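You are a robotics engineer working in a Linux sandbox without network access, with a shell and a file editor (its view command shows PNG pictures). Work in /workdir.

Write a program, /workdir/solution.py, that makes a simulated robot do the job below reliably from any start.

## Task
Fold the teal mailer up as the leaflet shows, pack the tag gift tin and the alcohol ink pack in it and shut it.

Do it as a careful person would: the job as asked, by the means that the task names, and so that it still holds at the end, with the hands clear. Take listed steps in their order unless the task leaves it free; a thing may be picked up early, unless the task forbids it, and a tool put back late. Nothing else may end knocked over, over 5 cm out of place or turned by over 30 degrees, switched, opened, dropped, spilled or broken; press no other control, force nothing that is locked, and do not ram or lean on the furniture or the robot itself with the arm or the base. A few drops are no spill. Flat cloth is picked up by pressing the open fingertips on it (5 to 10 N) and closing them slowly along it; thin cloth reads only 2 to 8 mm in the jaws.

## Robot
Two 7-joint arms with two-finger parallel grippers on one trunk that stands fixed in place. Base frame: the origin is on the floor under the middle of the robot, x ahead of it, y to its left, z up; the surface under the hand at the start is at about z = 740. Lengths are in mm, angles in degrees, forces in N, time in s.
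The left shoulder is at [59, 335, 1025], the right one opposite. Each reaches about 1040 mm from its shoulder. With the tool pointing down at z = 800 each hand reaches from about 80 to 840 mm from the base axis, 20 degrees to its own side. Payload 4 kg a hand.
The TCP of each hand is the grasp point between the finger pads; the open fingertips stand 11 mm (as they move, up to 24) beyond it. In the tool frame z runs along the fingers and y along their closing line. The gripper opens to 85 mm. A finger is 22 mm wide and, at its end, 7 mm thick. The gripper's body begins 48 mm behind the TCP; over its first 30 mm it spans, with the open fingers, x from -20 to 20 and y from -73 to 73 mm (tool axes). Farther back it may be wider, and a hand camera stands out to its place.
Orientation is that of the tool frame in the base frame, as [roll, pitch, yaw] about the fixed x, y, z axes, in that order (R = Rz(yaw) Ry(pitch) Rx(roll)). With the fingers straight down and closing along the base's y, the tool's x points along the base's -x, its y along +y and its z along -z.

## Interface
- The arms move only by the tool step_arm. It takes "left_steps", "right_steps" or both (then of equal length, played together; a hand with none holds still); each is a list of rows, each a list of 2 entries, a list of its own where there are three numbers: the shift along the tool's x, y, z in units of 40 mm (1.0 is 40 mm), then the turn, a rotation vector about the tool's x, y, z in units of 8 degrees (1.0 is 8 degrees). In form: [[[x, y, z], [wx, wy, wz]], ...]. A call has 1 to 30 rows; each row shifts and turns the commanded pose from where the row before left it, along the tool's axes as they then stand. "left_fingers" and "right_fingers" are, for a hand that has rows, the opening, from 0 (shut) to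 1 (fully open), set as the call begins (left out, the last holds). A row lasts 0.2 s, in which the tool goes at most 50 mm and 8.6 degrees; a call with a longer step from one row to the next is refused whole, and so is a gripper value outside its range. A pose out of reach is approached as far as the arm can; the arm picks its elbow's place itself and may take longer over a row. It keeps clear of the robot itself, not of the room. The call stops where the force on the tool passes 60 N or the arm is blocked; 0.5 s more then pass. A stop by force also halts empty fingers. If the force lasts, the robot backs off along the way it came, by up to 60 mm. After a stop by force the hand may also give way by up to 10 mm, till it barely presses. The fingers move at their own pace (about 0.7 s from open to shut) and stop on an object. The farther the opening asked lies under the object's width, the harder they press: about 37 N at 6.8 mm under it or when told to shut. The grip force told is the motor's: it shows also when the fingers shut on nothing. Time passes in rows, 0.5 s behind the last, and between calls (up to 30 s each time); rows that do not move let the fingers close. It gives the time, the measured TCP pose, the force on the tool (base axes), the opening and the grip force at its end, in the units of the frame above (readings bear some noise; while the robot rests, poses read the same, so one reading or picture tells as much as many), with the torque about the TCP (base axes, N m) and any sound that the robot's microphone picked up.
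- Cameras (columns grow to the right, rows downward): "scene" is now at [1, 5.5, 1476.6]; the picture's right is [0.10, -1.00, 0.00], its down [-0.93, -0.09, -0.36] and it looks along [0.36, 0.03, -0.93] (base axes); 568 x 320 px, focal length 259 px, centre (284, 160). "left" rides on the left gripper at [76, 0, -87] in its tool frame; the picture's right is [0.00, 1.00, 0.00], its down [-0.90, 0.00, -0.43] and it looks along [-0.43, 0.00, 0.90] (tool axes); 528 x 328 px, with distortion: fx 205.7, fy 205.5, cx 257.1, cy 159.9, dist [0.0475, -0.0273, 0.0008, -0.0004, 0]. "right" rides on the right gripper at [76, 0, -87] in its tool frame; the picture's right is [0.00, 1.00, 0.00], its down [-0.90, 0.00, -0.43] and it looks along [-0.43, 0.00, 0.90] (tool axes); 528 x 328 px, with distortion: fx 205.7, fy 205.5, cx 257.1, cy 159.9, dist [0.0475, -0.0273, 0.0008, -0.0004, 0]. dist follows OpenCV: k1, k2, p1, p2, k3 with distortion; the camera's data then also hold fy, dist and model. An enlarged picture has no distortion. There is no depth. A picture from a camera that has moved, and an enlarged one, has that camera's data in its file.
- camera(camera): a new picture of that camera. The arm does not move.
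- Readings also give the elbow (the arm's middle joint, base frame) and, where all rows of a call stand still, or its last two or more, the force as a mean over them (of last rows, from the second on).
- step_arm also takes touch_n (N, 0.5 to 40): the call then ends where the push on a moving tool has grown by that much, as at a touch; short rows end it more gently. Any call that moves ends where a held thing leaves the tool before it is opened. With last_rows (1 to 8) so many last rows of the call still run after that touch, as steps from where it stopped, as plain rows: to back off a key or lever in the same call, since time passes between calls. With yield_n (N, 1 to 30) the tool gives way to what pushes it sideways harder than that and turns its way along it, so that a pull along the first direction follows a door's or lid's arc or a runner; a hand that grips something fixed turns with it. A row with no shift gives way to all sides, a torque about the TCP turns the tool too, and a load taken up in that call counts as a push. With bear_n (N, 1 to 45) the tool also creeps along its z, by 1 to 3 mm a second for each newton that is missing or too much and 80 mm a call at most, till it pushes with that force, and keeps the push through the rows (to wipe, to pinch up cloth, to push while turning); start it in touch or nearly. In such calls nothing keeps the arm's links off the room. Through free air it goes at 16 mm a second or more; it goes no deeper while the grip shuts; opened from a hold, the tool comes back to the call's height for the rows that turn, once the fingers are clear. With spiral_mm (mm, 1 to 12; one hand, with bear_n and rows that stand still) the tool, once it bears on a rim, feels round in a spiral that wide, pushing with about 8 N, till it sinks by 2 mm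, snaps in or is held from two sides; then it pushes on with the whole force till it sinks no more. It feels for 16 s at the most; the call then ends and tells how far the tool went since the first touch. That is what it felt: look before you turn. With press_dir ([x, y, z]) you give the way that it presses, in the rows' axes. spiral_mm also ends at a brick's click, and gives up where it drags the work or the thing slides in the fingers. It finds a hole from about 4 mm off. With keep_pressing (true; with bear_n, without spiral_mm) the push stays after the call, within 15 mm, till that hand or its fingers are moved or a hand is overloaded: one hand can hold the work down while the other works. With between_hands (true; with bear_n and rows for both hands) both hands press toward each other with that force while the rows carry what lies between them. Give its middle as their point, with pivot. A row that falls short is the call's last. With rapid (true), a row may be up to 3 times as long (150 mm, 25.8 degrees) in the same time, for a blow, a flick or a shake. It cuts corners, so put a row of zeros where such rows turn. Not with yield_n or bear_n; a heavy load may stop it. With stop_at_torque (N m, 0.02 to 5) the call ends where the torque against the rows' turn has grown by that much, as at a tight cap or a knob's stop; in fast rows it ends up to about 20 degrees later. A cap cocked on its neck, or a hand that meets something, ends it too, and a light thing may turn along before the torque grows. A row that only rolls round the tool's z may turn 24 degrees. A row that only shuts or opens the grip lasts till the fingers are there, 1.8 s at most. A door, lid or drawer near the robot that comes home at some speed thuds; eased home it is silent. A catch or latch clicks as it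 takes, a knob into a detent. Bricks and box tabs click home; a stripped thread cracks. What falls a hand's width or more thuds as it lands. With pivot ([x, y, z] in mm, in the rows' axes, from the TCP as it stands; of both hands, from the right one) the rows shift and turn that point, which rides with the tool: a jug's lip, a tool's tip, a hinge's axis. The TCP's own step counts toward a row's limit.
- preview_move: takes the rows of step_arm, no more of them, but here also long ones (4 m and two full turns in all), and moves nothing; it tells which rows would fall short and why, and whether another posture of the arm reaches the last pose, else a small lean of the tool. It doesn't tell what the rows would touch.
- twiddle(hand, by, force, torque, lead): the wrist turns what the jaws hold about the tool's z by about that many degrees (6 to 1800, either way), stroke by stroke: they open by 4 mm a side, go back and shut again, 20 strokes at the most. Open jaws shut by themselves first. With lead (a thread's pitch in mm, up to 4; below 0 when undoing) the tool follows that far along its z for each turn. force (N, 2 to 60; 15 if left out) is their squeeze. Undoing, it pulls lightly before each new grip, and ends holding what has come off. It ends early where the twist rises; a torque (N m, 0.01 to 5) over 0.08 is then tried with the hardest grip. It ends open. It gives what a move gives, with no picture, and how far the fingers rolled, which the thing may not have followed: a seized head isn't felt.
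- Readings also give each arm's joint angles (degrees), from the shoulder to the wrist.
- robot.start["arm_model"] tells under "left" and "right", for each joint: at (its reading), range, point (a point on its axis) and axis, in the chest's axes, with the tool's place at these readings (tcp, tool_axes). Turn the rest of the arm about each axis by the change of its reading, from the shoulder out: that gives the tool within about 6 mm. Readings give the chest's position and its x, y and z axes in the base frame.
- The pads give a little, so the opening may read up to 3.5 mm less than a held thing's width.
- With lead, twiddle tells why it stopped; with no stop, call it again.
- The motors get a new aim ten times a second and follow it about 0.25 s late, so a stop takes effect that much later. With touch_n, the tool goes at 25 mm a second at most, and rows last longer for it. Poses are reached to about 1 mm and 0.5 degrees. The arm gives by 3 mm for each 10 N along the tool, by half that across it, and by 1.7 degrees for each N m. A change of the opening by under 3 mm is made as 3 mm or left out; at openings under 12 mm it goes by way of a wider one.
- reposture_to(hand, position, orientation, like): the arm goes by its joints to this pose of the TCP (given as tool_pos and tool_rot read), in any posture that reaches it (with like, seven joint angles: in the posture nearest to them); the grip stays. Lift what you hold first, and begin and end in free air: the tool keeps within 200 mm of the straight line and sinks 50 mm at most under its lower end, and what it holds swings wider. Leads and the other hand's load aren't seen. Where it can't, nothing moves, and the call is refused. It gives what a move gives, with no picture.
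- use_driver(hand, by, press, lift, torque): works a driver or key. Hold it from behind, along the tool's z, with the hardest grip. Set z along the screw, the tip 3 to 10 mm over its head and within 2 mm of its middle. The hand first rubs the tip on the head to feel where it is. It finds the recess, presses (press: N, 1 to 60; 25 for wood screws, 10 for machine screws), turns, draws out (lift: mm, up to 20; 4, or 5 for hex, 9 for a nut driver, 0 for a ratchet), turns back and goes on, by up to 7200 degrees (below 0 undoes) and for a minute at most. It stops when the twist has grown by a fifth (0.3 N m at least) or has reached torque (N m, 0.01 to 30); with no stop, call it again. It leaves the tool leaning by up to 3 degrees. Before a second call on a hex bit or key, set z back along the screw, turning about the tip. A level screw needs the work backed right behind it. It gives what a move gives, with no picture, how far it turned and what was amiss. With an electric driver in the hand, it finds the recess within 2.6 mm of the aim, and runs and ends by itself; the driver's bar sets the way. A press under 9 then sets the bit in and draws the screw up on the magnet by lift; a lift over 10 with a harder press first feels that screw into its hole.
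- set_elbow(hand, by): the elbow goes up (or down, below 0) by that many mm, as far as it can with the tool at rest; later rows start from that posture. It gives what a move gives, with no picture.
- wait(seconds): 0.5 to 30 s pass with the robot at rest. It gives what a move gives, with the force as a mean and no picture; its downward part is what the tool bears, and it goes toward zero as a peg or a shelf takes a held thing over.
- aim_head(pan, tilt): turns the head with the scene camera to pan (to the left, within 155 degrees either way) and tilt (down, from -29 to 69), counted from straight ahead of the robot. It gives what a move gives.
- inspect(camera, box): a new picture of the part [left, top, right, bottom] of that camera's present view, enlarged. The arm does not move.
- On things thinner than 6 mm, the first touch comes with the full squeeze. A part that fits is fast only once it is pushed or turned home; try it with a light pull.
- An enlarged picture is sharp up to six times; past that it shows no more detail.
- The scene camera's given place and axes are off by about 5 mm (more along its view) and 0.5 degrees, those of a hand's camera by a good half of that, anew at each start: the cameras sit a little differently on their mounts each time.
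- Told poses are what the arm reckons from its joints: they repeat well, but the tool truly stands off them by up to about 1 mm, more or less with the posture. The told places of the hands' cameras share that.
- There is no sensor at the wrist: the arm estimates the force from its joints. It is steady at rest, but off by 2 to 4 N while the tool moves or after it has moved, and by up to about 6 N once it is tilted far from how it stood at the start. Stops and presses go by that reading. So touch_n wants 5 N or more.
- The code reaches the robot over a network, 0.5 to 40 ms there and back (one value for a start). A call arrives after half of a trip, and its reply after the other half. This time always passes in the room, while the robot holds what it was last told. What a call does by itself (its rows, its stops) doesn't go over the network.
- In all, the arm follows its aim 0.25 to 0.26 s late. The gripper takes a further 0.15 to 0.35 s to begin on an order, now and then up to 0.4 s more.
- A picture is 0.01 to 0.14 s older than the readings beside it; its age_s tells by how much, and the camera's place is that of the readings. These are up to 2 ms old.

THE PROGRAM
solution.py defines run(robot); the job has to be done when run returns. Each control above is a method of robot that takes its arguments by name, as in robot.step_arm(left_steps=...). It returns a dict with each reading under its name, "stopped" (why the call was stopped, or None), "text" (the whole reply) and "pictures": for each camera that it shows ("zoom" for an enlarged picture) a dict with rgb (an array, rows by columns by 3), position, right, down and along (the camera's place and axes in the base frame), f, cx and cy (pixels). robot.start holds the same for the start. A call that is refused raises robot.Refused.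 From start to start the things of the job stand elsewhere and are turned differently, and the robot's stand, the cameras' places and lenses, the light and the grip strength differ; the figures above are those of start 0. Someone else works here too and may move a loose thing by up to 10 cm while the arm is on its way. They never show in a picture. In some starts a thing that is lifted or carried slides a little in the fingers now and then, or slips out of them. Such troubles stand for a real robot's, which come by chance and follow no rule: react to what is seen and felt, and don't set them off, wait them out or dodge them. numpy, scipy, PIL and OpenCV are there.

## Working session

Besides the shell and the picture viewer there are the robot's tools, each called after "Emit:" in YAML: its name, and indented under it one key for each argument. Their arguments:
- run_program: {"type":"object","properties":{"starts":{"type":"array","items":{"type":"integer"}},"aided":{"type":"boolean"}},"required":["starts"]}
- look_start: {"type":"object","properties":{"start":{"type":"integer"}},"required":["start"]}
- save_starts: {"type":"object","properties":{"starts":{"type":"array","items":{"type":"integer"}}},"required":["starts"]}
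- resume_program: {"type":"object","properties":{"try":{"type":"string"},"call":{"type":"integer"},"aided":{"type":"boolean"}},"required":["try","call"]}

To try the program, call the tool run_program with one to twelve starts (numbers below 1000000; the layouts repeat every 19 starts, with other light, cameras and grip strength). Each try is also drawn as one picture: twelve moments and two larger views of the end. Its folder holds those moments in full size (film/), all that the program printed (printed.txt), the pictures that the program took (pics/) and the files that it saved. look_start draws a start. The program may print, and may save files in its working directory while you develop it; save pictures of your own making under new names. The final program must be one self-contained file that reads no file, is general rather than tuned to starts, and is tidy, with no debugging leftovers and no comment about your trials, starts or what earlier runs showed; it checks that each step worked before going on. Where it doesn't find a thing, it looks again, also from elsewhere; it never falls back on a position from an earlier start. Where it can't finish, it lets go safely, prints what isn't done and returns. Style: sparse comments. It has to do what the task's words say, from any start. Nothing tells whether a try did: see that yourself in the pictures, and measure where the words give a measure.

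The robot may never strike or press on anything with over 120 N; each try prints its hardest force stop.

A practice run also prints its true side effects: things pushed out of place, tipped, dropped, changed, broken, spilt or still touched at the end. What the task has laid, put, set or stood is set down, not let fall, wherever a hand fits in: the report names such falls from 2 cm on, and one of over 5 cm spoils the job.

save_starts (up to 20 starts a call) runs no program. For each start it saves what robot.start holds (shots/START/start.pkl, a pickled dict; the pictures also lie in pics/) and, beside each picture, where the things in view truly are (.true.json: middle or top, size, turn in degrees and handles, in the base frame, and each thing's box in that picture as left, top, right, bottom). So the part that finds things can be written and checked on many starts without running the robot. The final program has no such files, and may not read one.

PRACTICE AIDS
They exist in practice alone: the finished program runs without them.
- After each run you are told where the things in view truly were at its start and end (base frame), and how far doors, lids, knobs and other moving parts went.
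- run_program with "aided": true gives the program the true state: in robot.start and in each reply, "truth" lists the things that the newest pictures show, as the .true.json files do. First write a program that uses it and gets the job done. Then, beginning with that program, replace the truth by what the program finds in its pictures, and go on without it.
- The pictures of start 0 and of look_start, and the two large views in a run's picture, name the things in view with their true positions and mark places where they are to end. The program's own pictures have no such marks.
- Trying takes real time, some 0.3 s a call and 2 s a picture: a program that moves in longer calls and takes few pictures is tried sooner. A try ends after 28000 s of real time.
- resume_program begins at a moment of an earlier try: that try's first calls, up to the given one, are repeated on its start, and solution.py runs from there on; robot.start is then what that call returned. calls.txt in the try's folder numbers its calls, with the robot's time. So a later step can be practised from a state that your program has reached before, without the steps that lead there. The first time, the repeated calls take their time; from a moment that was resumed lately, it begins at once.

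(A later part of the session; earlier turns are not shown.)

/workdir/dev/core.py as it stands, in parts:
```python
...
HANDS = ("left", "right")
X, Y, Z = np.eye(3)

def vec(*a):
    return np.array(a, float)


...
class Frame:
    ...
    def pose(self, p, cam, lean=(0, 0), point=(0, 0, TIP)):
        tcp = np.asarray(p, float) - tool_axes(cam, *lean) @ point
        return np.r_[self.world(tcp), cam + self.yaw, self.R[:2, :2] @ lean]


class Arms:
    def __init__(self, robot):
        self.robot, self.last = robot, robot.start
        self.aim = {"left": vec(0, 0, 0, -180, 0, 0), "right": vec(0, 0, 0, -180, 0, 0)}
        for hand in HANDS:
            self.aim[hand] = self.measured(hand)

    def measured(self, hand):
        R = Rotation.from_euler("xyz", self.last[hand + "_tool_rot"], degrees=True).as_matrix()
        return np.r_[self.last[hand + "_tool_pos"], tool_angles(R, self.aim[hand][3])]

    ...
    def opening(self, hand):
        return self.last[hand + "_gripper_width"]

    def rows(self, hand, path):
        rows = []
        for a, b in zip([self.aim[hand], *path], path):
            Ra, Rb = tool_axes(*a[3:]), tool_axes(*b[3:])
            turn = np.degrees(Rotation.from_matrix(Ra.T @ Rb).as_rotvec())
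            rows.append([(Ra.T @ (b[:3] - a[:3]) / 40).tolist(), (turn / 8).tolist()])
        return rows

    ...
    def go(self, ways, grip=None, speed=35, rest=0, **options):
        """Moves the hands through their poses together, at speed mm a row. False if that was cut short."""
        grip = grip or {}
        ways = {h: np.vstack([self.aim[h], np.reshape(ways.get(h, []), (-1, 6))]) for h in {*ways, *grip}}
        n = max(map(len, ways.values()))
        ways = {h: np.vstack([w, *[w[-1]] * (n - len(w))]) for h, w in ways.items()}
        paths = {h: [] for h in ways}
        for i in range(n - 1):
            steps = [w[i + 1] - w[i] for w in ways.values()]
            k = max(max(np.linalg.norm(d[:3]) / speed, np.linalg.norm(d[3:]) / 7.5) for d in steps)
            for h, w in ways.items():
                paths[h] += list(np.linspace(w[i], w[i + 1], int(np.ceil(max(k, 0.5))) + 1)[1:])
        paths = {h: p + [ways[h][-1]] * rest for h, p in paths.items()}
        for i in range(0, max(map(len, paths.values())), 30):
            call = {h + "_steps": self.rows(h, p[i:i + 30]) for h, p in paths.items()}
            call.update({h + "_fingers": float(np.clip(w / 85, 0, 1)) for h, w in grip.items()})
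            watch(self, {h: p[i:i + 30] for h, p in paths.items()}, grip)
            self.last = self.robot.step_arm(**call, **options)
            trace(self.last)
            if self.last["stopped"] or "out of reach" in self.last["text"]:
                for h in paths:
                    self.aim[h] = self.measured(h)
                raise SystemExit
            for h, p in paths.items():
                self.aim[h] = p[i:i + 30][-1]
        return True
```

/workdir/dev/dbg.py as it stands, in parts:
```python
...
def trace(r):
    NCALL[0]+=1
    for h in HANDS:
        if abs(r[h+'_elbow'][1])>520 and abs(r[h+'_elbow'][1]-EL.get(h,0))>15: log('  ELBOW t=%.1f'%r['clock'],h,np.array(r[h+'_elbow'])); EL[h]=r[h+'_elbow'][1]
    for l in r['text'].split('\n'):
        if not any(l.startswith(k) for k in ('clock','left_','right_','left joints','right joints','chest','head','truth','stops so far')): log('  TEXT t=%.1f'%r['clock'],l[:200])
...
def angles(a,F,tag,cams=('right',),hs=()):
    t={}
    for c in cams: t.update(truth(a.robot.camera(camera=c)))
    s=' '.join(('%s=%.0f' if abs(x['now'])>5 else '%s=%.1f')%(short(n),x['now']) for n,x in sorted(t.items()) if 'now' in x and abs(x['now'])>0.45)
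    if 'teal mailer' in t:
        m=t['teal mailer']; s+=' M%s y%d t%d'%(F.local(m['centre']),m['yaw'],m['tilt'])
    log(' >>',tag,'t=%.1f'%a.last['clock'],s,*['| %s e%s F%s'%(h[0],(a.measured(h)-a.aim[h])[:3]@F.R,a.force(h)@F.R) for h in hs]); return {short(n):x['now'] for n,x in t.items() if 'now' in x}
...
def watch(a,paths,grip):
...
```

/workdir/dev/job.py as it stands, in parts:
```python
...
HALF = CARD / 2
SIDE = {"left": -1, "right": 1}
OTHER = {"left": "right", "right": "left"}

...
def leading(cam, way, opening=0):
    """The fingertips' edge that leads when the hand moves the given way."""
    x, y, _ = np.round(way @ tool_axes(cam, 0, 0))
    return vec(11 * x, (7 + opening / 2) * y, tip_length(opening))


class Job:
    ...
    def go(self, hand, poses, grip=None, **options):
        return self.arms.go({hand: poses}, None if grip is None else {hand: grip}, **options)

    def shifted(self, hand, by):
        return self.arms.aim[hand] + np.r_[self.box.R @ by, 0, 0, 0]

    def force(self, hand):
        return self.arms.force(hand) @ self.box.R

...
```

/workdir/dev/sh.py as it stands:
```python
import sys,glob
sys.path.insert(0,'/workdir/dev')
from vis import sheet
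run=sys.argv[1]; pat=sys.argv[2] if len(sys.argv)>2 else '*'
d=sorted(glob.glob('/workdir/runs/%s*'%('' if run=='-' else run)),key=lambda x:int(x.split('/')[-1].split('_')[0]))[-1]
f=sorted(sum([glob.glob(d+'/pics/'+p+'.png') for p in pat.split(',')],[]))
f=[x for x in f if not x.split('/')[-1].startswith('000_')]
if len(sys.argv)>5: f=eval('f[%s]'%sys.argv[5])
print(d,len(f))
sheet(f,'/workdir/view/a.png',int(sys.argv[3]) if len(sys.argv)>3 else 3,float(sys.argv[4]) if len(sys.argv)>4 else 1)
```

Emit:
resume_program:
  try: "028_start10"
  call: 93
  aided: true

```text
start 10: the program ran to its end; ended at 408 s after 133 calls; force stops 0; side effects: none; picture: runs/030_start10/film.png
truly, at the start (base frame, mm): teal mailer middle [390.0, 22.0, 741.0], turned -80.0 degrees; tag gift tin middle [386.0, 327.0, 748.0], turned -40.0 degrees; teal mailer inside top [393.0, 23.0, 743.0], turned -80.0 degrees; alcohol ink pack middle [401.0, -374.0, 754.0], turned -28.0 degrees; teal mailer left back ear middle [458.0, 151.0, 741.0], turned to 0.0 degrees (shut 90.0, open 0.0); teal mailer left lid wing middle [549.0, 159.0, 741.0], turned to 0.0 degrees (shut 90.0, open 0.0); teal mailer left inner wall middle [355.0, 222.0, 741.0], turned to 0.0 degrees (shut 90.0, open 0.0); teal mailer left wall top middle [361.0, 186.0, 741.0], turned to 0.0 degrees (shut 90.0, open 0.0); teal mailer left outer wall middle [368.0, 148.0, 741.0], turned to -0.0 degrees (shut 90.0, open 0.0); teal mailer right inner wall middle [424.0, -178.0, 741.0], turned to 0.0 degrees (shut 90.0, open 0.0); teal mailer right wall top middle [418.0, -141.0, 741.0], turned to 0.0 degrees (shut 90.0, open 0.0); teal mailer right back ear middle [498.0, -76.0, 741.0], turned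 to 0.0 degrees (shut 90.0, open 0.0); teal mailer back wall middle [479.0, 38.0, 741.0], turned to -0.0 degrees (shut 90.0, open 0.0); teal mailer lid middle [567.0, 53.0, 741.0], turned to -0.0 degrees (shut 90.0, open 0.0); teal mailer right outer wall middle [411.0, -104.0, 741.0], turned to -0.0 degrees (shut 90.0, open 0.0); teal mailer right lid wing middle [586.0, -53.0, 741.0], turned to 0.0 degrees (shut 90.0, open 0.0)
truly, at the end (base frame, mm): teal mailer middle [468.0, 9.0, 741.0], turned -90.0 degrees; tag gift tin middle [386.0, 327.0, 748.0], turned -40.0 degrees; teal mailer inside top [472.0, 9.0, 743.0], turned -90.0 degrees; alcohol ink pack middle [401.0, -374.0, 754.0], turned -28.0 degrees; teal mailer right wall top middle [467.0, -128.0, 799.0], turned to 15.7 degrees (shut 90.0, open 0.0); teal mailer left lid wing middle [551.0, 116.0, 863.0], turned to -0.0 degrees (shut 90.0, open 0.0); teal mailer left inner wall middle [470.0, 212.0, 742.0], turned to 0.3 degrees (shut 90.0, open 0.0); teal mailer right inner wall middle [467.0, -97.0, 813.0], turned to 93.5 degrees (shut 90.0, open 0.0); teal mailer right lid wing middle [549.0, -99.0, 863.0], turned to 1.0 degrees (shut 90.0, open 0.0); teal mailer left wall top middle [469.0, 175.0, 742.0], turned to -0.3 degrees (shut 90.0, open 0.0); teal mailer left front ear middle [430.0, 104.0, 779.0], turned to 79.6 degrees (shut 90.0, open 0.0); teal mailer right outer wall middle [467.0, -106.0, 769.0], turned to 52.0 degrees (shut 90.0, open 0.0); teal mailer right front ear middle [429.0, -83.0, 779.0], turned to 84.3 degrees (shut 90.0, open 0.0); teal mailer left outer wall middle [469.0, 137.0, 742.0], turned to 0.2 degrees (shut 90.0, open 0.0); teal mailer left back ear middle [508.0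, 102.0, 779.0], turned to 80.9 degrees (shut 90.0, open 0.0); teal mailer tuck flap middle [567.0, 8.0, 947.0], turned to -0.1 degrees (shut 90.0, open 0.0)
truly, parts that move: teal mailer left back ear turns from 90 (shut) to 0 (open) degrees: 0 at the start, -0.8 to 142.4 on the way, 80.9 at the end; teal mailer left lid wing turns from 90 (shut) to 0 (open) degrees: 0 at the start, 0 to 0 on the way, -0 at the end; teal mailer left inner wall turns from 90 (shut) to 0 (open) degrees: 0 at the start, 0 to 0.4 on the way, 0.3 at the end; teal mailer left wall top turns from 90 (shut) to 0 (open) degrees: 0 at the start, -0.3 to 0.1 on the way, -0.3 at the end; teal mailer left outer wall turns from 90 (shut) to 0 (open) degrees: -0 at the start, -0.3 to 0.5 on the way, 0.2 at the end; teal mailer right inner wall turns from 90 (shut) to 0 (open) degrees: 0 at the start, 0 to 154.3 on the way, 93.5 at the end; teal mailer right wall top turns from 90 (shut) to 0 (open) degrees: 0 at the start, -0.4 to 39.6 on the way, 15.7 at the end; teal mailer right back ear turns from 90 (shut) to 0 (open) degrees: 0 at the start, -0.8 to 141.7 on the way, 89.6 at the end
```

```bash
cd /workdir; dev/lg | sed -E 's/ (LBE|RBE|LFE|RFE|RLW|LLW)=-?[01]\.[0-9]//g'
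```

```text
== fold_ears("right")
 reposture 8.5 s
 J right [-5 13 -18 110 5 58 76] el [153 -344 1435]
hold t=167.7 | l e[0.5 2. 5.4] F[0.4 0.3 13.5] w0.0 j26,64
 J right [-21 55 -29 89 -22 52 102] el [380 -458 1266]
 >> pinch w2.6 t=173.6 BW=79 M[0. 0. 2.] y-90 t0 | r e[0.1 -0.1 -0.1] F[3.3 -1.1 -1.4]
 J right [-20 54 -52 126 -50 -22 83] el [372 -455 1279]
 J right [14 55 -53 114 -87 -65 48] el [394 -257 1270]
 J right [30 66 -46 76 -112 -89 42] el [397 -148 1200]
 >> over t=182.2 BW=79 FW=82 LID=0.5 RBE=141 M[-0. -2. 1.] y-91 t0 | r e[0.5 -1.7 0.7] F[-0.1 0.8 3.2]
 J right [-3 38 -63 130 -85 -49 62] el [317 -354 1358]
 >> rest t=199.0 FW=82 RBE=80 M[0. 0. 2.] y-90 t0 | r e[0.9 -1. -0. ] F[-0. -0.5 -1. ]
 ELBOW t=201.0 right [114.9 -532. 1390. ]
 reposture 6.6 s
 J right [-7 13 -20 109 6 58 74] el [153 -347 1435]
 J right [22 27 -18 116 22 35 34] el [236 -265 1401]
 >> pinch w2.6 t=213.2 FW=83 RBE=80 M[0. 0. 2.] y-90 t0 | r e[0.4 -0.2 -0. ] F[1. -1.4 0.7]
 J right [15 37 -28 113 40 34 69] el [307 -271 1361]
 J right [10 43 -41 108 50 42 109] el [341 -288 1335]
 J right [8 47 -50 108 58 49 142] el [363 -292 1314]
 >> over t=219.3 BW=79 FW=83 RBE=80 RFE=142 M[0. 0. 2.] y-90 t0 | r e[0.8 0.7 0.9] F[1.9 1.3 -0.3]
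 J right [5 32 -46 106 36 51 102] el [278 -317 1385]
 >> rest t=235.9 FW=82 LID=0.5 RBE=80 RFE=80 M[0. 0. 2.] y-90 t0 | r e[1.5 0. 0.4] F[0.6 0.2 0.5]
== fold_ears("left")
hold t=246.5 | r e[-0.3 2.5 6.2] F[2. -0.6 14.3] w0.0 j25,62
 ELBOW t=248.6 left [371.1 522. 1233. ]
 J left [-31 61 -44 88 -4 51 90] el [371 522 1233]
 >> pinch w2.6 t=251.7 BW=79 RBE=80 RFE=80 M[0. 0. 1.] y-90 t0 | l e[0.1 0.3 0.6] F[0.4 0.2 0. ]
 J left [-18 48 -42 128 -28 -15 60] el [352 433 1310]
 J left [23 45 -32 118 -90 -47 47] el [335 222 1324]
 J left [35 59 -29 80 -124 -78 47] el [360 130 1242]
 >> over t=260.3 BW=79 FW=82 LBE=142 LOW=0.5 RBE=80 RFE=80 M[-0. -1. 1.] y-90 t0 | l e[-0.2 -0.9 0.6] F[-2.4 -0.2 2.6]
 J left [12 25 -34 133 -83 -27 59] el [233 301 1407]
 >> rest t=277.1 FW=82 LBE=81 LOW=0.5 RBE=80 RFE=80 M[0. 1. 2.] y-90 t0 | l e[-0.1 -0.9 -0.1] F[0. 1.9 -0.4]
 reposture 7.6 s
 J left [-7 13 -20 110 5 58 74] el [153 347 1435]
 J left [19 26 -18 118 22 34 37] el [231 276 1405]
 >> pinch w3.3 t=293.2 FW=83 LBE=81 RBE=80 RFE=80 M[0. 0. 2.] y-90 t0 | l e[-0.3 0. 0.1] F[1.2 1.6 -0.3]
 J left [12 36 -28 115 40 32 71] el [302 283 1366]
 J left [7 42 -41 111 50 41 111] el [337 303 1340]
 J left [5 46 -50 110 58 47 143] el [360 310 1320]
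 >> over t=299.0 BW=80 FW=83 LBE=81 LFE=142 RBE=80 RFE=80 M[0. 1. 2.] y-90 t0 | l e[-0.8 0.8 0.4] F[0.3 2.1 1. ]
 J left [2 30 -46 108 36 50 104] el [269 330 1390]
 >> rest t=315.7 FW=82 LBE=81 LFE=80 RBE=80 RFE=80 M[0. 0. 2.] y-90 t0 | l e[-0.8 0.4 0.4] F[1.8 0.3 -0.6]
== stand_by()
== fold_side("right")
hold t=337.7 | l e[-0. 2.4 11.6] F[-4.3 -2.7 20.9] w0.0 j29,-112
 J left [23 44 -10 102 -4 29 -112] el [330 223 1329]
 pry felt 6.2 lag 5.6 depth 5.1
 >> pried t=344.2 BW=80 FW=82 LBE=81 LFE=80 RBE=80 RFE=80 RIW=50 RWT=7 M[0. 0. 1.] y-90 t0 | r e[4.4 0.2 2.7] F[8.2 -1.2 6.9]
 >> free t=345.1 BW=80 FW=82 LBE=81 LFE=80 RBE=80 RFE=80 RIW=21 M[0. 0. 1.] y-90 t0
 >> 60 t=348.6 BW=80 FW=82 LBE=81 LFE=80 RBE=80 RFE=80 RIW=45 ROW=6 RWT=10 M[0. 0. 1.] y-90 t0 | r e[0.3 -0.3 -0.5] F[2.7 1.5 0.8]
 >> 120 t=350.1 BW=80 FW=82 LBE=81 LFE=80 RBE=80 RFE=80 RIW=110 ROW=9 M[0. 0. 1.] y-90 t0 | r e[0.3 -0.1 0.1] F[1.4 -0.7 -0.1]
 >> 180 t=351.7 BW=80 FW=82 LBE=81 LFE=80 RBE=80 RFE=80 RIW=154 M[0. 0. 1.] y-90 t0 | r e[-1.4 0.2 5.4] F[0.3 -3.7 13.1]
 >> rest t=364.4 BW=80 FW=82 LBE=81 LFE=80 RBE=80 RFE=80 RIW=92 M[0. 0. 1.] y-90 t0
 >> push t=366.5 BW=80 FW=82 LBE=81 LFE=80 RBE=80 RFE=80 RIW=96 RWT=12 M[0. 1. 1.] y-90 t0 | r e[6.9 0.1 -1.2] F[11.8 -0.3 2.4]
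 >> 45 t=368.2 BW=80 FW=82 LBE=81 LFE=80 RBE=80 RIW=93 M[0. 1. 1.] y-90 t0 | r e[0.9 -0.4 -0.9] F[2.8 -0.1 1.9]
 >> 95 t=370.0 BW=77 FW=79 LBE=81 LFE=80 RBE=106 RFE=110 RIW=93 RWT=12 M[0. 1. 1.] y-90 t0 | r e[3.5 0.7 -0.2] F[7.6 -0.8 2.3]
 >> rest t=377.2 BW=77 FW=79 LBE=81 LFE=80 RBE=84 RFE=84 RIW=93 RWT=12 M[0. 1. 1.] y-90 t0
 J right [-33 57 -56 113 22 26 155] el [346 -528 1261]
 >> up t=386.4 BW=77 FW=79 LBE=81 LFE=80 RFE=90 RIW=94 ROW=90 RWT=12 M[0. 1. 1.] y-90 t0 | r e[-0.4 0. -0.8] F[2.5 -3.5 -2.2]
 >> down t=388.3 BW=77 FW=79 LBE=81 LFE=80 RFE=90 RIW=115 ROW=90 RWT=14 M[0. 1. 1.] y-90 t0 | r e[0.4 1.3 0. ] F[1.2 0.4 2.8]
 >> w39.6 t=389.7 BW=77 FW=79 LBE=81 LFE=80 RFE=90 RIW=127 ROW=90 RWT=16 M[0. 1. 1.] y-90 t0 | r e[1.1 1. -1. ] F[2.9 0.2 -0.5]
 >> w27.7 t=391.5 BW=77 FW=79 LBE=81 LFE=80 RFE=90 RIW=125 ROW=90 RWT=31 M[0. 1. 1.] y-90 t0 | r e[-0.2 0.9 -1. ] F[-0.6 -0.1 -0.9]
 >> w20.5 t=393.1 BW=78 FW=79 LBE=81 LFE=80 RFE=90 RIW=124 ROW=90 RWT=40 M[3. 1. 1.] y-90 t0 | r e[-2.6 0.5 -1.2] F[-4.5 1. -1.4]
 >> done t=396.1 BW=78 FW=79 LBE=81 LFE=80 RFE=84 RIW=94 ROW=52 RWT=16 M[3. 1. 1.] y-90 t0 | r e[0.1 0.8 -0.9] F[1.1 -0.2 0.8]
== stand_by()
```

```bash
cd /workdir; python3 dev/sh.py 030 '*right' 3 0.9 '-6:'; tail -22 runs/030*/calls.txt | tr '\n' ';'
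```

```text
/workdir/runs/030_start10 6
205 377.2 s step_arm;206 377.2 s camera;207 378.9 s step_arm;208 382.0 s step_arm;209 384.3 s step_arm;210 386.4 s step_arm;211 386.4 s camera;212 388.3 s step_arm;213 388.4 s camera;214 389.7 s step_arm;215 389.7 s camera;216 391.5 s step_arm;217 391.5 s camera;218 393.1 s step_arm;219 393.1 s camera;220 394.8 s step_arm;221 396.1 s step_arm;222 396.1 s camera;223 397.8 s step_arm;224 399.5 s step_arm;225 406.0 s step_arm;226 407.7 s step_arm;
```

View /workdir/view/a.png

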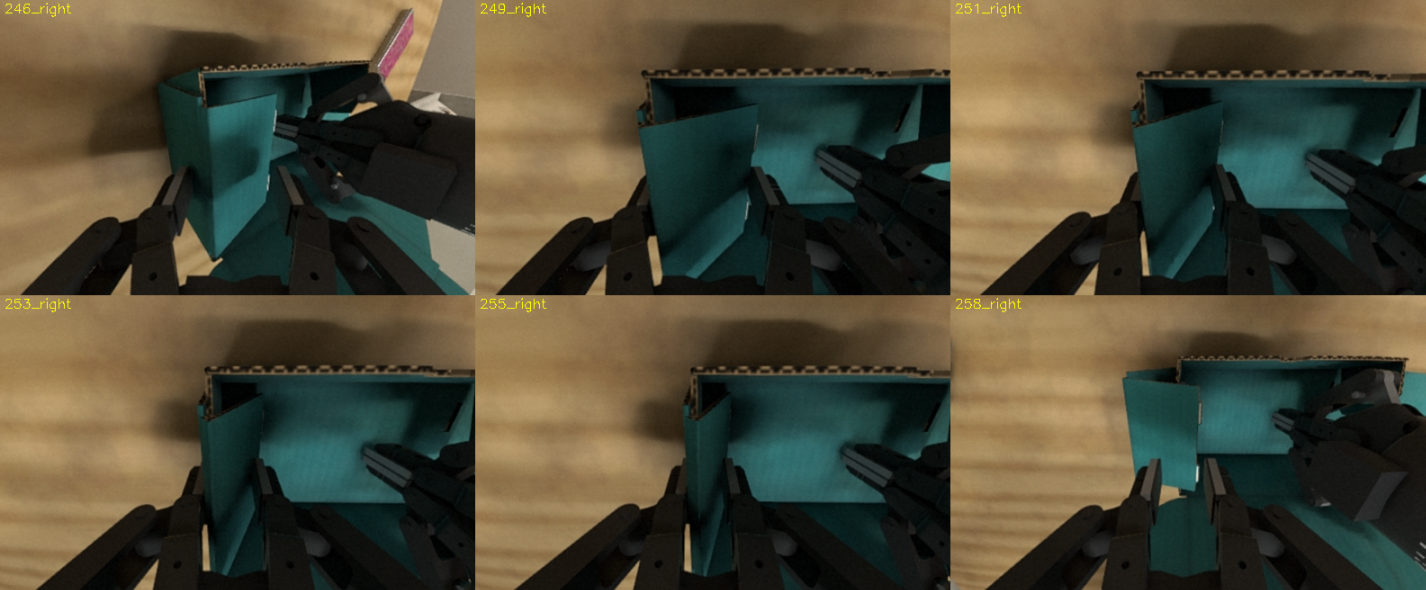

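```bash
cd /workdir; python3 - <<'E'
s=open('dev/core.py').read()
s=s.replace('''        self.aim = {"left": vec(0, 0, 0, -180, 0, 0), "right": vec(0, 0, 0, -180, 0, 0)}
        for hand in HANDS:
''','''        self.aim = {}
        for hand in HANDS:
            self.aim[hand] = vec(0, 0, 0, -180 + SIDE[hand] * (self.last[hand + "_joint angles"][6] - 160), 0, 0)
''').replace('X, Y, Z = np.eye(3)','SIDE = {"left": -1, "right": 1}\nX, Y, Z = np.eye(3)')
open('dev/core.py','w').write(s)
s=open('dev/dbg.py').read()
s=s.replace("if 'now' in x and abs(x['now'])>0.45)","if 'now' in x and abs(x['now'])>1.5 and abs(x['now']-SEEN.get(n,0))>1.5)\n    SEEN.update({n:x['now'] for n,x in t.items() if 'now' in x and abs(x['now']-SEEN.get(n,0))>1.5})").replace("EL={}","EL={}; SEEN={}").replace("abs(x['now'])>1.5 and ","")
open('dev/dbg.py','w').write(s)
s=open('dev/job.py').read()
s+='''
    def exp(self):
        hand, s, out = "right", 1, X
        def straddle(u, z, lean, opening):
            point = leading(-90, out, opening) - 7 * np.sign(leading(-90, out)[1]) * Y
            return self.box.pose((s * u, 0, z), -90, (s * lean, 0), point)
        A = lambda tag: angles(self.arms, self.box, '%s w%.1f g%.0f' % (tag, self.arms.opening(hand), self.arms.last[hand + '_grip_force']), [hand], [hand])
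        self.go(hand, [straddle(95, 48, 10, 55), straddle(95, 30, 3, 55)], speed=10)
        self.go(hand, straddle(95, 30, 0, 35), 35, speed=4, rest=2); A('35')
        self.go(hand, straddle(95, 15, 0, 35), 35, speed=4, rest=2); A('deep')
        self.go(hand, straddle(95, 15, 0, 15), 0, speed=4, rest=2); A('shut')
        self.arms.last = self.robot.wait(seconds=3); A('wait')
        for z in (8, 3, -1):
            self.go(hand, straddle(95, z, 0, 12), 0, speed=3, rest=2); A('z%d' % z)
        self.go(hand, straddle(95, 15, 0, 25), 25, rest=2); A('open')
        self.go(hand, self.shifted(hand, 90 * Z)); A('done')
'''
open('dev/job.py','w').write(s)
E
dev/mk 'exp()'
```

```text
(no output)
```

Emit:
resume_program:
  try: "030_start10"
  call: 210
  aided: true

```text
start 10: the program ran to its end; ended at 391 s after 5 calls; force stops 0; side effects: order mailer is still touched; order mailer right inner is still touched; picture: runs/031_start10/film.png
truly, at the start (base frame, mm): teal mailer middle [390.0, 22.0, 741.0], turned -80.0 degrees; tag gift tin middle [386.0, 327.0, 748.0], turned -40.0 degrees; teal mailer inside top [393.0, 23.0, 743.0], turned -80.0 degrees; alcohol ink pack middle [401.0, -374.0, 754.0], turned -28.0 degrees; teal mailer left back ear middle [458.0, 151.0, 741.0], turned to 0.0 degrees (shut 90.0, open 0.0); teal mailer left lid wing middle [549.0, 159.0, 741.0], turned to 0.0 degrees (shut 90.0, open 0.0); teal mailer left inner wall middle [355.0, 222.0, 741.0], turned to 0.0 degrees (shut 90.0, open 0.0); teal mailer left wall top middle [361.0, 186.0, 741.0], turned to 0.0 degrees (shut 90.0, open 0.0); teal mailer left outer wall middle [368.0, 148.0, 741.0], turned to -0.0 degrees (shut 90.0, open 0.0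); teal mailer right inner wall middle [424.0, -178.0, 741.0], turned to 0.0 degrees (shut 90.0, open 0.0); teal mailer right wall top middle [418.0, -141.0, 741.0], turned to 0.0 degrees (shut 90.0, open 0.0); teal mailer right back ear middle [498.0, -76.0, 741.0], turned to 0.0 degrees (shut 90.0, open 0.0); teal mailer back wall middle [479.0, 38.0, 741.0], turned to -0.0 degrees (shut 90.0, open 0.0); teal mailer lid middle [567.0, 53.0, 741.0], turned to -0.0 degrees (shut 90.0, open 0.0); teal mailer right outer wall middle [411.0, -104.0, 741.0], turned to -0.0 degrees (shut 90.0, open 0.0); teal mailer right lid wing middle [586.0, -53.0, 741.0], turned to 0.0 degrees (shut 90.0, open 0.0)
truly, at the end (base frame, mm): teal mailer middle [468.0, 11.0, 742.0], turned -90.0 degrees; tag gift tin middle [386.0, 327.0, 748.0], turned -40.0 degrees; teal mailer inside top [472.0, 11.0, 743.0], turned -90.0 degrees; alcohol ink pack middle [401.0, -374.0, 754.0], turned -28.0 degrees; teal mailer right inner wall middle [468.0, -62.0, 787.0], turned to 125.1 degrees (shut 90.0, open 0.0); teal mailer right outer wall middle [468.0, -82.0, 776.0], turned to 90.3 degrees (shut 90.0, open 0.0); teal mailer right wall top middle [468.0, -80.0, 814.0], turned to 25.6 degrees (shut 90.0, open 0.0); teal mailer right back ear middle [507.0, -79.0, 779.0], turned to 89.9 degrees (shut 90.0, open 0.0); teal mailer right front ear middle [430.0, -78.0, 779.0], turned to 89.9 degrees (shut 90.0, open 0.0); teal mailer left front ear middle [430.0, 106.0, 779.0], turned to 79.6 degrees (shut 90.0, open 0.0); teal mailer left back ear middle [508.0, 105.0, 779.0], turned to 80.9 degrees (shut 90.0, open 0.0); teal mailer front wall middle [405.0, 12.0, 775.0], turned to 78.8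 degrees (shut 90.0, open 0.0); teal mailer back wall middle [532.0, 11.0, 775.0], turned to 77.1 degrees (shut 90.0, open 0.0); teal mailer left outer wall middle [469.0, 139.0, 742.0], turned to 0.3 degrees (shut 90.0, open 0.0); teal mailer right lid wing middle [551.0, -97.0, 862.0], turned to 1.0 degrees (shut 90.0, open 0.0); teal mailer lid middle [552.0, 11.0, 862.0], turned to 0.4 degrees (shut 90.0, open 0.0)
truly, parts that move: teal mailer left back ear turns from 90 (shut) to 0 (open) degrees: 0 at the start, -0.8 to 142.4 on the way, 80.9 at the end; teal mailer left lid wing turns from 90 (shut) to 0 (open) degrees: 0 at the start, 0 to 0 on the way, 0 at the end; teal mailer left inner wall turns from 90 (shut) to 0 (open) degrees: 0 at the start, 0 to 0.4 on the way, 0.3 at the end; teal mailer left wall top turns from 90 (shut) to 0 (open) degrees: 0 at the start, -0.3 to 0.1 on the way, -0.3 at the end; teal mailer left outer wall turns from 90 (shut) to 0 (open) degrees: -0 at the start, -0.3 to 0.5 on the way, 0.3 at the end; teal mailer right inner wall turns from 90 (shut) to 0 (open) degrees: 0 at the start, 0 to 154.3 on the way, 125.1 at the end; teal mailer right wall top turns from 90 (shut) to 0 (open) degrees: 0 at the start, -0.4 to 25.6 on the way, 25.6 at the end; teal mailer right back ear turns from 90 (shut) to 0 (open) degrees: 0 at the start, -0.8 to 141.7 on the way, 89.9 at the end
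```

```bash
cd /workdir; dev/lg; python3 dev/sh.py - '*right' 3 0.8 '-8:-2'
```

```text
== exp()
 >> 35 w35.6 g3 t=389.9 BW=77 FW=79 LBE=81 LFE=80 RBE=90 RFE=90 RIW=126 ROW=90 RWT=20 M[0. 0. 1.] y-90 t0 | r e[0.7 0.4 -0.4] F[1.9 -0. -0.6]
 TEXT t=391.4 stopped in row 4 (right hand): the held thing left the tool; the commanded pose is now the measured one
ABORT
/workdir/runs/031_start10 0Traceback (most recent call last):
  File "/workdir/dev/sh.py", line 10, in <module>
    sheet(f,'/workdir/view/a.png',int(sys.argv[3]) if len(sys.argv)>3 else 3,float(sys.argv[4]) if len(sys.argv)>4 else 1)
    ~~~~~^^^^^^^^^^^^^^^^^^^^^^^^^^^^^^^^^^^^^^^^^^^^^^^^^^^^^^^^^^^^^^^^^^^^^^^^^^^^^^^^^^^^^^^^^^^^^^^^^^^^^^^^^^^^^^^^^
  File "/workdir/dev/vis.py", line 18, in sheet
    h=max(i.shape[0] for i in ims); w=max(i.shape[1] for i in ims)
ValueError: max() iterable argument is empty
```

```bash
cd /workdir; python3 - <<'E'
s=open('dev/core.py').read()
a=s.index("        for i in range(0, max(map(len, paths.values())), 30):")
s=s[:a]+'''        while any(paths.values()):
            call = {h + "_steps": self.rows(h, p[:30]) for h, p in paths.items()}
            call.update({h + "_fingers": float(np.clip(w / 85, 0, 1)) for h, w in grip.items()})
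            watch(self, {h: p[:30] for h, p in paths.items()}, grip)
            self.last = self.robot.step_arm(**call, **options)
            trace(self.last)
            stop = self.last["stopped"] or ""
            if stop or "out of reach" in self.last["text"]:
                self.aim.update({h: self.measured(h) for h in paths})
                if "held thing" not in stop:
                    raise SystemExit
                done = min(range(len(next(iter(call.values())))), key=lambda i: sum(np.linalg.norm(p[i] - self.aim[h]) for h, p in paths.items()))
                paths = {h: p[done:] for h, p in paths.items()}
            else:
                self.aim.update({h: p[:30][-1] for h, p in paths.items()})
                paths = {h: p[30:] for h, p in paths.items()}
        return True
'''
open('dev/core.py','w').write(s)
E
dev/mk 'exp()'
```

```text
(no output)
```

Emit:
resume_program:
  try: "030_start10"
  call: 210
  aided: true

```text
start 10: the program ran to its end; ended at 405 s after 21 calls; force stops 0; side effects: order mailer is still touched; picture: runs/032_start10/film.png
truly, at the start (base frame, mm): teal mailer middle [390.0, 22.0, 741.0], turned -80.0 degrees; tag gift tin middle [386.0, 327.0, 748.0], turned -40.0 degrees; teal mailer inside top [393.0, 23.0, 743.0], turned -80.0 degrees; alcohol ink pack middle [401.0, -374.0, 754.0], turned -28.0 degrees; teal mailer left back ear middle [458.0, 151.0, 741.0], turned to 0.0 degrees (shut 90.0, open 0.0); teal mailer left lid wing middle [549.0, 159.0, 741.0], turned to 0.0 degrees (shut 90.0, open 0.0); teal mailer left inner wall middle [355.0, 222.0, 741.0], turned to 0.0 degrees (shut 90.0, open 0.0); teal mailer left wall top middle [361.0, 186.0, 741.0], turned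 to 0.0 degrees (shut 90.0, open 0.0); teal mailer left outer wall middle [368.0, 148.0, 741.0], turned to -0.0 degrees (shut 90.0, open 0.0); teal mailer right inner wall middle [424.0, -178.0, 741.0], turned to 0.0 degrees (shut 90.0, open 0.0); teal mailer right wall top middle [418.0, -141.0, 741.0], turned to 0.0 degrees (shut 90.0, open 0.0); teal mailer right back ear middle [498.0, -76.0, 741.0], turned to 0.0 degrees (shut 90.0, open 0.0); teal mailer back wall middle [479.0, 38.0, 741.0], turned to -0.0 degrees (shut 90.0, open 0.0); teal mailer lid middle [567.0, 53.0, 741.0], turned to -0.0 degrees (shut 90.0, open 0.0); teal mailer right outer wall middle [411.0, -104.0, 741.0], turned to -0.0 degrees (shut 90.0, open 0.0); teal mailer right lid wing middle [586.0, -53.0, 741.0], turned to 0.0 degrees (shut 90.0, open 0.0)
truly, at the end (base frame, mm): teal mailer middle [469.0, 12.0, 741.0], turned -90.0 degrees; tag gift tin middle [386.0, 327.0, 748.0], turned -40.0 degrees; teal mailer inside top [473.0, 12.0, 743.0], turned -90.0 degrees; alcohol ink pack middle [401.0, -374.0, 754.0], turned -28.0 degrees; teal mailer right inner wall middle [469.0, -92.0, 812.0], turned to 86.2 degrees (shut 90.0, open 0.0); teal mailer left front ear middle [431.0, 107.0, 778.0], turned to 79.6 degrees (shut 90.0, open 0.0); teal mailer left back ear middle [507.0, 106.0, 778.0], turned to 80.9 degrees (shut 90.0, open 0.0); teal mailer front wall middle [406.0, 12.0, 775.0], turned to 80.4 degrees (shut 90.0, open 0.0); teal mailer back wall middle [531.0, 12.0, 776.0], turned to 79.8 degrees (shut 90.0, open 0.0); teal mailer right lid wing middle [546.0, -96.0, 863.0], turned to 1.0 degrees (shut 90.0, open 0.0); teal mailer right wall top middle [468.0, -124.0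, 800.0], turned to 26.6 degrees (shut 90.0, open 0.0); teal mailer left outer wall middle [469.0, 140.0, 742.0], turned to 0.6 degrees (shut 90.0, open 0.0); teal mailer right back ear middle [506.0, -81.0, 779.0], turned to 84.1 degrees (shut 90.0, open 0.0); teal mailer right front ear middle [431.0, -80.0, 778.0], turned to 84.3 degrees (shut 90.0, open 0.0); teal mailer right outer wall middle [469.0, -103.0, 769.0], turned to 52.2 degrees (shut 90.0, open 0.0); teal mailer lid middle [547.0, 12.0, 864.0], turned to 0.1 degrees (shut 90.0, open 0.0)
truly, parts that move: teal mailer left back ear turns from 90 (shut) to 0 (open) degrees: 0 at the start, 0 to 80.9 on the way, 80.9 at the end; teal mailer left lid wing turns from 90 (shut) to 0 (open) degrees: 0 at the start, 0 to 0 on the way, 0 at the end; teal mailer left inner wall turns from 90 (shut) to 0 (open) degrees: 0 at the start, 0 to 0 on the way, 0 at the end; teal mailer left wall top turns from 90 (shut) to 0 (open) degrees: 0 at the start, -0.3 to 0 on the way, -0.3 at the end; teal mailer left outer wall turns from 90 (shut) to 0 (open) degrees: -0 at the start, -0 to 0.6 on the way, 0.6 at the end; teal mailer right inner wall turns from 90 (shut) to 0 (open) degrees: 0 at the start, 0 to 126.5 on the way, 86.2 at the end; teal mailer right wall top turns from 90 (shut) to 0 (open) degrees: 0 at the start, 0 to 57.7 on the way, 26.6 at the end; teal mailer right back ear turns from 90 (shut) to 0 (open) degrees: 0 at the start, 0 to 90 on the way, 84.1 at the end
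```

```bash
cd /workdir; dev/lg; python3 dev/sh.py - '*right' 3 0.8 '-7:-1'
```

```text
== exp()
 >> 35 w35.6 g3 t=389.9 BW=77 FW=79 LBE=81 LFE=80 RBE=90 RFE=90 RIW=126 ROW=90 RWT=20 M[0. 0. 1.] y-90 t0 | r e[0.7 0.4 -0.4] F[1.9 -0. -0.6]
 TEXT t=391.6 stopped in row 4 (right hand): the held thing left the tool; the commanded pose is now the measured one
 >> deep w36.3 g2 t=393.0 RIW=124 RWT=28 M[-2. 0. 1.] y-90 t0 | r e[-1.4 0.9 1.8] F[0.9 0.8 4. ]
 >> shut w24.1 g21 t=394.6 RWT=40 M[5. -1. 1.] y-90 t0 | r e[0.8 0.7 0.5] F[1.3 -1.6 3.5]
 >> wait w12.9 g21 t=398.1 BW=79 RWT=52 M[-1. -1. 1.] y-90 t0 | r e[0.8 0.7 0.4] F[2.9 0.2 3.6]
 >> z8 w10.9 g17 t=399.7 RIW=123 RWT=55 M[-1. -1. 1.] y-90 t0 | r e[0. 0.7 6.8] F[4.4 -2.5 15.1]
 >> z3 w9.2 g23 t=401.6 RWT=57 M[-1. -1. 1.] y-90 t0 | r e[0.6 1.4 7.5] F[5.3 -3.2 17.6]
 >> z-1 w9.2 g23 t=402.9 M[-1. -1. 1.] y-90 t0 | r e[0.5 1.5 11.4] F[7.4 -4.9 24.1]
 >> open w25.1 g0 t=404.1 FW=80 RIW=120 RWT=44 M[-2. -1. 1.] y-90 t0 | r e[-1. 0.6 -0.4] F[-0.6 -0.1 -1.2]
 >> done w25.1 g0 t=405.4 RBE=84 RFE=84 RIW=86 ROW=52 RWT=27 M[-1. 0. 1.] y-90 t0 | r e[-0.6 0.7 0. ] F[1.4 1. -1.8]
/workdir/runs/032_start10 6
```

View /workdir/view/a.png

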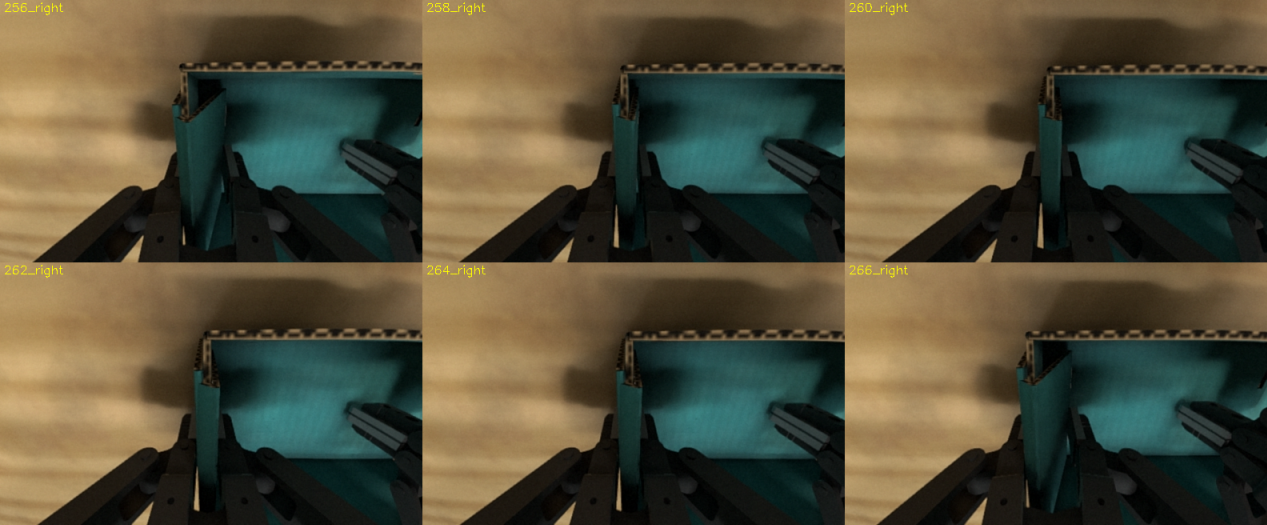

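```bash
cd /workdir; python3 - <<'E'
s=open('dev/job.py').read()
a=s.index("        self.go(hand, straddle(95, 15, 0, 35)")
s=s[:a]+'''        P = lambda u, z, l=28: self.box.pose((s * u, 20, z), -90, (0, -l))
        self.go(hand, P(79, 32), speed=8, rest=1); A('lean')
        self.go(hand, P(85, 28), 20, speed=4, rest=4); A('20')
        for z in (24, 20, 16, 12, 8, 4):
            self.go(hand, P(88, z), 16, speed=3, rest=2); A('z%d' % z)
            if self.force(hand)[2] > 38: break
        self.go(hand, self.shifted(hand, 1.5 * X), 0, rest=8); A('shut')
        self.go(hand, self.shifted(hand, 10 * Z), 25, rest=2); A('open')
        self.go(hand, self.shifted(hand, 70 * Z)); A('done')
'''
open('dev/job.py','w').write(s)
E
dev/mk 'exp()'
```

```text
(no output)
```

Emit:
resume_program:
  try: "030_start10"
  call: 210
  aided: true

```text
start 10: the program ran to its end; ended at 408 s after 27 calls; force stops 0; side effects: order mailer is still touched; order mailer right inner is still touched; picture: runs/033_start10/film.png
truly, at the start (base frame, mm): teal mailer middle [390.0, 22.0, 741.0], turned -80.0 degrees; tag gift tin middle [386.0, 327.0, 748.0], turned -40.0 degrees; teal mailer inside top [393.0, 23.0, 743.0], turned -80.0 degrees; alcohol ink pack middle [401.0, -374.0, 754.0], turned -28.0 degrees; teal mailer left back ear middle [458.0, 151.0, 741.0], turned to 0.0 degrees (shut 90.0, open 0.0); teal mailer left lid wing middle [549.0, 159.0, 741.0], turned to 0.0 degrees (shut 90.0, open 0.0); teal mailer left inner wall middle [355.0, 222.0, 741.0], turned to 0.0 degrees (shut 90.0, open 0.0); teal mailer left wall top middle [361.0, 186.0, 741.0], turned to 0.0 degrees (shut 90.0, open 0.0); teal mailer left outer wall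 middle [368.0, 148.0, 741.0], turned to -0.0 degrees (shut 90.0, open 0.0); teal mailer right inner wall middle [424.0, -178.0, 741.0], turned to 0.0 degrees (shut 90.0, open 0.0); teal mailer right wall top middle [418.0, -141.0, 741.0], turned to 0.0 degrees (shut 90.0, open 0.0); teal mailer right back ear middle [498.0, -76.0, 741.0], turned to 0.0 degrees (shut 90.0, open 0.0); teal mailer back wall middle [479.0, 38.0, 741.0], turned to -0.0 degrees (shut 90.0, open 0.0); teal mailer lid middle [567.0, 53.0, 741.0], turned to -0.0 degrees (shut 90.0, open 0.0); teal mailer right outer wall middle [411.0, -104.0, 741.0], turned to -0.0 degrees (shut 90.0, open 0.0); teal mailer right lid wing middle [586.0, -53.0, 741.0], turned to 0.0 degrees (shut 90.0, open 0.0)
truly, at the end (base frame, mm): teal mailer middle [471.0, 8.0, 741.0], turned -89.0 degrees; tag gift tin middle [386.0, 327.0, 748.0], turned -40.0 degrees; teal mailer inside top [475.0, 8.0, 743.0], turned -89.0 degrees; alcohol ink pack middle [401.0, -374.0, 754.0], turned -28.0 degrees; teal mailer right inner wall middle [473.0, -90.0, 812.0], turned to 87.9 degrees (shut 90.0, open 0.0); teal mailer right wall top middle [474.0, -123.0, 803.0], turned to 25.9 degrees (shut 90.0, open 0.0); teal mailer left front ear middle [432.0, 102.0, 778.0], turned to 79.6 degrees (shut 90.0, open 0.0); teal mailer left back ear middle [507.0, 103.0, 778.0], turned to 80.9 degrees (shut 90.0, open 0.0); teal mailer front wall middle [409.0, 7.0, 775.0], turned to 80.6 degrees (shut 90.0, open 0.0); teal mailer right back ear middle [510.0, -83.0, 778.0], turned to 84.2 degrees (shut 90.0, open 0.0); teal mailer back wall middle [533.0, 10.0, 776.0], turned to 80.2 degrees (shut 90.0, open 0.0); teal mailer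 right lid wing middle [550.0, -98.0, 864.0], turned to 1.0 degrees (shut 90.0, open 0.0); teal mailer right outer wall middle [473.0, -104.0, 771.0], turned to 57.2 degrees (shut 90.0, open 0.0); teal mailer right front ear middle [436.0, -84.0, 778.0], turned to 85.0 degrees (shut 90.0, open 0.0); teal mailer left outer wall middle [468.0, 136.0, 742.0], turned to 0.4 degrees (shut 90.0, open 0.0); teal mailer lid middle [548.0, 10.0, 864.0], turned to 0.2 degrees (shut 90.0, open 0.0)
truly, parts that move: teal mailer left back ear turns from 90 (shut) to 0 (open) degrees: 0 at the start, 0 to 80.9 on the way, 80.9 at the end; teal mailer left lid wing turns from 90 (shut) to 0 (open) degrees: 0 at the start, 0 to 0 on the way, 0 at the end; teal mailer left inner wall turns from 90 (shut) to 0 (open) degrees: 0 at the start, 0 to 0 on the way, 0 at the end; teal mailer left wall top turns from 90 (shut) to 0 (open) degrees: 0 at the start, -0.3 to 0 on the way, -0.3 at the end; teal mailer left outer wall turns from 90 (shut) to 0 (open) degrees: -0 at the start, -0 to 0.4 on the way, 0.4 at the end; teal mailer right inner wall turns from 90 (shut) to 0 (open) degrees: 0 at the start, 0 to 126.9 on the way, 87.9 at the end; teal mailer right wall top turns from 90 (shut) to 0 (open) degrees: 0 at the start, 0 to 56.6 on the way, 25.9 at the end; teal mailer right back ear turns from 90 (shut) to 0 (open) degrees: 0 at the start, 0 to 90.2 on the way, 84.2 at the end
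```

```bash
cd /workdir; dev/lg; python3 dev/sh.py - '*right' 3 0.8 '-7:-1'
```

```text
== exp()
 >> 35 w36.3 g2 t=389.9 BW=77 FW=79 LBE=81 LFE=80 RBE=90 RFE=90 RIW=127 ROW=90 RWT=18 M[0. 0. 1.] y-90 t0 | r e[0.5 0.6 0.4] F[0.6 0.7 1.1]
 TEXT t=391.6 stopped in row 4 (right hand): the held thing left the tool; the commanded pose is now the measured one
 >> lean w36.0 g2 t=393.0 RWT=22 M[1. 2. 2.] y-89 t0 | r e[-0.8 -0.9 -0.7] F[0.8 -0.6 -0.3]
 >> 20 w24.8 g14 t=395.4 RIW=124 RWT=36 M[2. 3. 1.] y-89 t0 | r e[-0.1 -0.3 1.5] F[2.5 -2.1 5. ]
 >> z24 w20.8 g12 t=397.3 RWT=42 M[2. 3. 1.] y-89 t0 | r e[-0.9 -0.4 4.1] F[1.3 -2.7 10.7]
 >> z20 w19.5 g9 t=398.6 BW=79 RWT=45 M[2. 3. 1.] y-89 t0 | r e[-0.2 -0.1 5.5] F[1.6 -2.4 12.2]
 >> z16 w18.8 g7 t=400.0 RWT=47 M[2. 3. 1.] y-89 t0 | r e[0.1 0.8 4.3] F[2.4 -1.6 9.5]
 >> z12 w18.8 g8 t=401.3 M[2. 3. 1.] y-89 t0 | r e[0.2 0.8 5.6] F[-0.7 -3.1 9.7]
 >> z8 w18.5 g7 t=402.6 RIW=122 M[2. 3. 1.] y-89 t0 | r e[0.2 0.7 9.1] F[4.2 -1.8 25.5]
 >> z4 w18.2 g7 t=404.0 RWT=49 M[2. 3. 1.] y-89 t0 | r e[0. 0.9 13. ] F[4.7 -2. 31.4]
 >> shut w10.9 g17 t=406.3 BW=80 FW=80 RWT=57 M[1. 2. 2.] y-88 t0 | r e[0.9 1.4 12.4] F[0.6 -3.6 30.8]
 >> open w24.8 g0 t=407.5 RIW=119 RWT=51 M[1. 2. 1.] y-88 t0 | r e[0.7 1.3 2.8] F[1.8 1.6 8.9]
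 >> done w24.8 g0 t=408.5 RBE=84 RFE=85 RIW=88 ROW=57 RWT=26 M[3. 2. 1.] y-89 t0 | r e[-0.4 0.1 -0.8] F[1. 0.4 -0.2]
/workdir/runs/033_start10 6
```

```bash
cd /workdir; python3 - <<'E'
s=open('dev/job.py').read()
a=s.index("        self.go(hand, [straddle(95, 48, 10, 55), straddle(95, 30, 3, 55)], speed=10)\n        self.go(hand, straddle(95, 30, 0, 35)")
s=s[:a]+'''        for u in (92, 89, 86, 82, 78, 72):
            self.go(hand, straddle(u, 52, 35, 55), speed=4, rest=1); SEEN.pop('teal mailer right outer wall', 0); angles(self.arms, self.box, u, ['right', 'scene'], [hand])
            if self.force(hand)[0] > 14: break
'''
open('dev/job.py','w').write(s)
E
dev/mk 'exp()'
```

```text
(no output)
```

Emit:
resume_program:
  try: "030_start10"
  call: 210
  aided: true

```text
start 10: the program ran to its end; ended at 392 s after 19 calls; force stops 0; side effects: order mailer is still touched; order mailer right side is still touched; picture: runs/034_start10/film.png
truly, at the start (base frame, mm): teal mailer middle [390.0, 22.0, 741.0], turned -80.0 degrees; tag gift tin middle [386.0, 327.0, 748.0], turned -40.0 degrees; teal mailer inside top [393.0, 23.0, 743.0], turned -80.0 degrees; alcohol ink pack middle [401.0, -374.0, 754.0], turned -28.0 degrees; teal mailer left back ear middle [458.0, 151.0, 741.0], turned to 0.0 degrees (shut 90.0, open 0.0); teal mailer left lid wing middle [549.0, 159.0, 741.0], turned to 0.0 degrees (shut 90.0, open 0.0); teal mailer left inner wall middle [355.0, 222.0, 741.0], turned to 0.0 degrees (shut 90.0, open 0.0); teal mailer left wall top middle [361.0, 186.0, 741.0], turned to 0.0 degrees (shut 90.0, open 0.0); teal mailer left outer wall middle [368.0, 148.0, 741.0], turned to -0.0 degrees (shut 90.0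, open 0.0); teal mailer right inner wall middle [424.0, -178.0, 741.0], turned to 0.0 degrees (shut 90.0, open 0.0); teal mailer right wall top middle [418.0, -141.0, 741.0], turned to 0.0 degrees (shut 90.0, open 0.0); teal mailer right back ear middle [498.0, -76.0, 741.0], turned to 0.0 degrees (shut 90.0, open 0.0); teal mailer back wall middle [479.0, 38.0, 741.0], turned to -0.0 degrees (shut 90.0, open 0.0); teal mailer lid middle [567.0, 53.0, 741.0], turned to -0.0 degrees (shut 90.0, open 0.0); teal mailer right outer wall middle [411.0, -104.0, 741.0], turned to -0.0 degrees (shut 90.0, open 0.0); teal mailer right lid wing middle [586.0, -53.0, 741.0], turned to 0.0 degrees (shut 90.0, open 0.0)
truly, at the end (base frame, mm): teal mailer middle [469.0, 11.0, 741.0], turned -90.0 degrees; tag gift tin middle [386.0, 327.0, 748.0], turned -40.0 degrees; teal mailer inside top [473.0, 11.0, 743.0], turned -90.0 degrees; alcohol ink pack middle [401.0, -374.0, 754.0], turned -28.0 degrees; teal mailer right wall top middle [469.0, -61.0, 811.0], turned to 11.5 degrees (shut 90.0, open 0.0); teal mailer right inner wall middle [469.0, -29.0, 798.0], turned to 88.5 degrees (shut 90.0, open 0.0); teal mailer right outer wall middle [469.0, -72.0, 775.0], turned to 106.5 degrees (shut 90.0, open 0.0); teal mailer right back ear middle [527.0, -58.0, 777.0], turned to 147.9 degrees (shut 90.0, open 0.0); teal mailer right front ear middle [412.0, -57.0, 777.0], turned to 148.4 degrees (shut 90.0, open 0.0); teal mailer left front ear middle [422.0, 105.0, 782.0], turned to 79.6 degrees (shut 90.0, open 0.0); teal mailer left back ear middle [517.0, 105.0, 782.0], turned to 80.9 degrees (shut 90.0, open 0.0); teal mailer front wall middle [399.0, 11.0, 773.0], turned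 to 66.4 degrees (shut 90.0, open 0.0); teal mailer back wall middle [540.0, 11.0, 773.0], turned to 66.0 degrees (shut 90.0, open 0.0); teal mailer left outer wall middle [469.0, 139.0, 742.0], turned to 0.3 degrees (shut 90.0, open 0.0); teal mailer right lid wing middle [575.0, -97.0, 855.0], turned to 1.0 degrees (shut 90.0, open 0.0); teal mailer lid middle [576.0, 11.0, 855.0], turned to 0.4 degrees (shut 90.0, open 0.0)
truly, parts that move: teal mailer left back ear turns from 90 (shut) to 0 (open) degrees: 0 at the start, 0 to 80.9 on the way, 80.9 at the end; teal mailer left lid wing turns from 90 (shut) to 0 (open) degrees: 0 at the start, 0 to 0 on the way, 0 at the end; teal mailer left inner wall turns from 90 (shut) to 0 (open) degrees: 0 at the start, 0 to 0 on the way, 0 at the end; teal mailer left wall top turns from 90 (shut) to 0 (open) degrees: 0 at the start, 0 to 0 on the way, 0 at the end; teal mailer left outer wall turns from 90 (shut) to 0 (open) degrees: -0 at the start, -0 to 0.3 on the way, 0.3 at the end; teal mailer right inner wall turns from 90 (shut) to 0 (open) degrees: 0 at the start, 0 to 93.5 on the way, 88.5 at the end; teal mailer right wall top turns from 90 (shut) to 0 (open) degrees: 0 at the start, 0 to 12.4 on the way, 11.5 at the end; teal mailer right back ear turns from 90 (shut) to 0 (open) degrees: 0 at the start, 0 to 148 on the way, 147.9 at the end
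```

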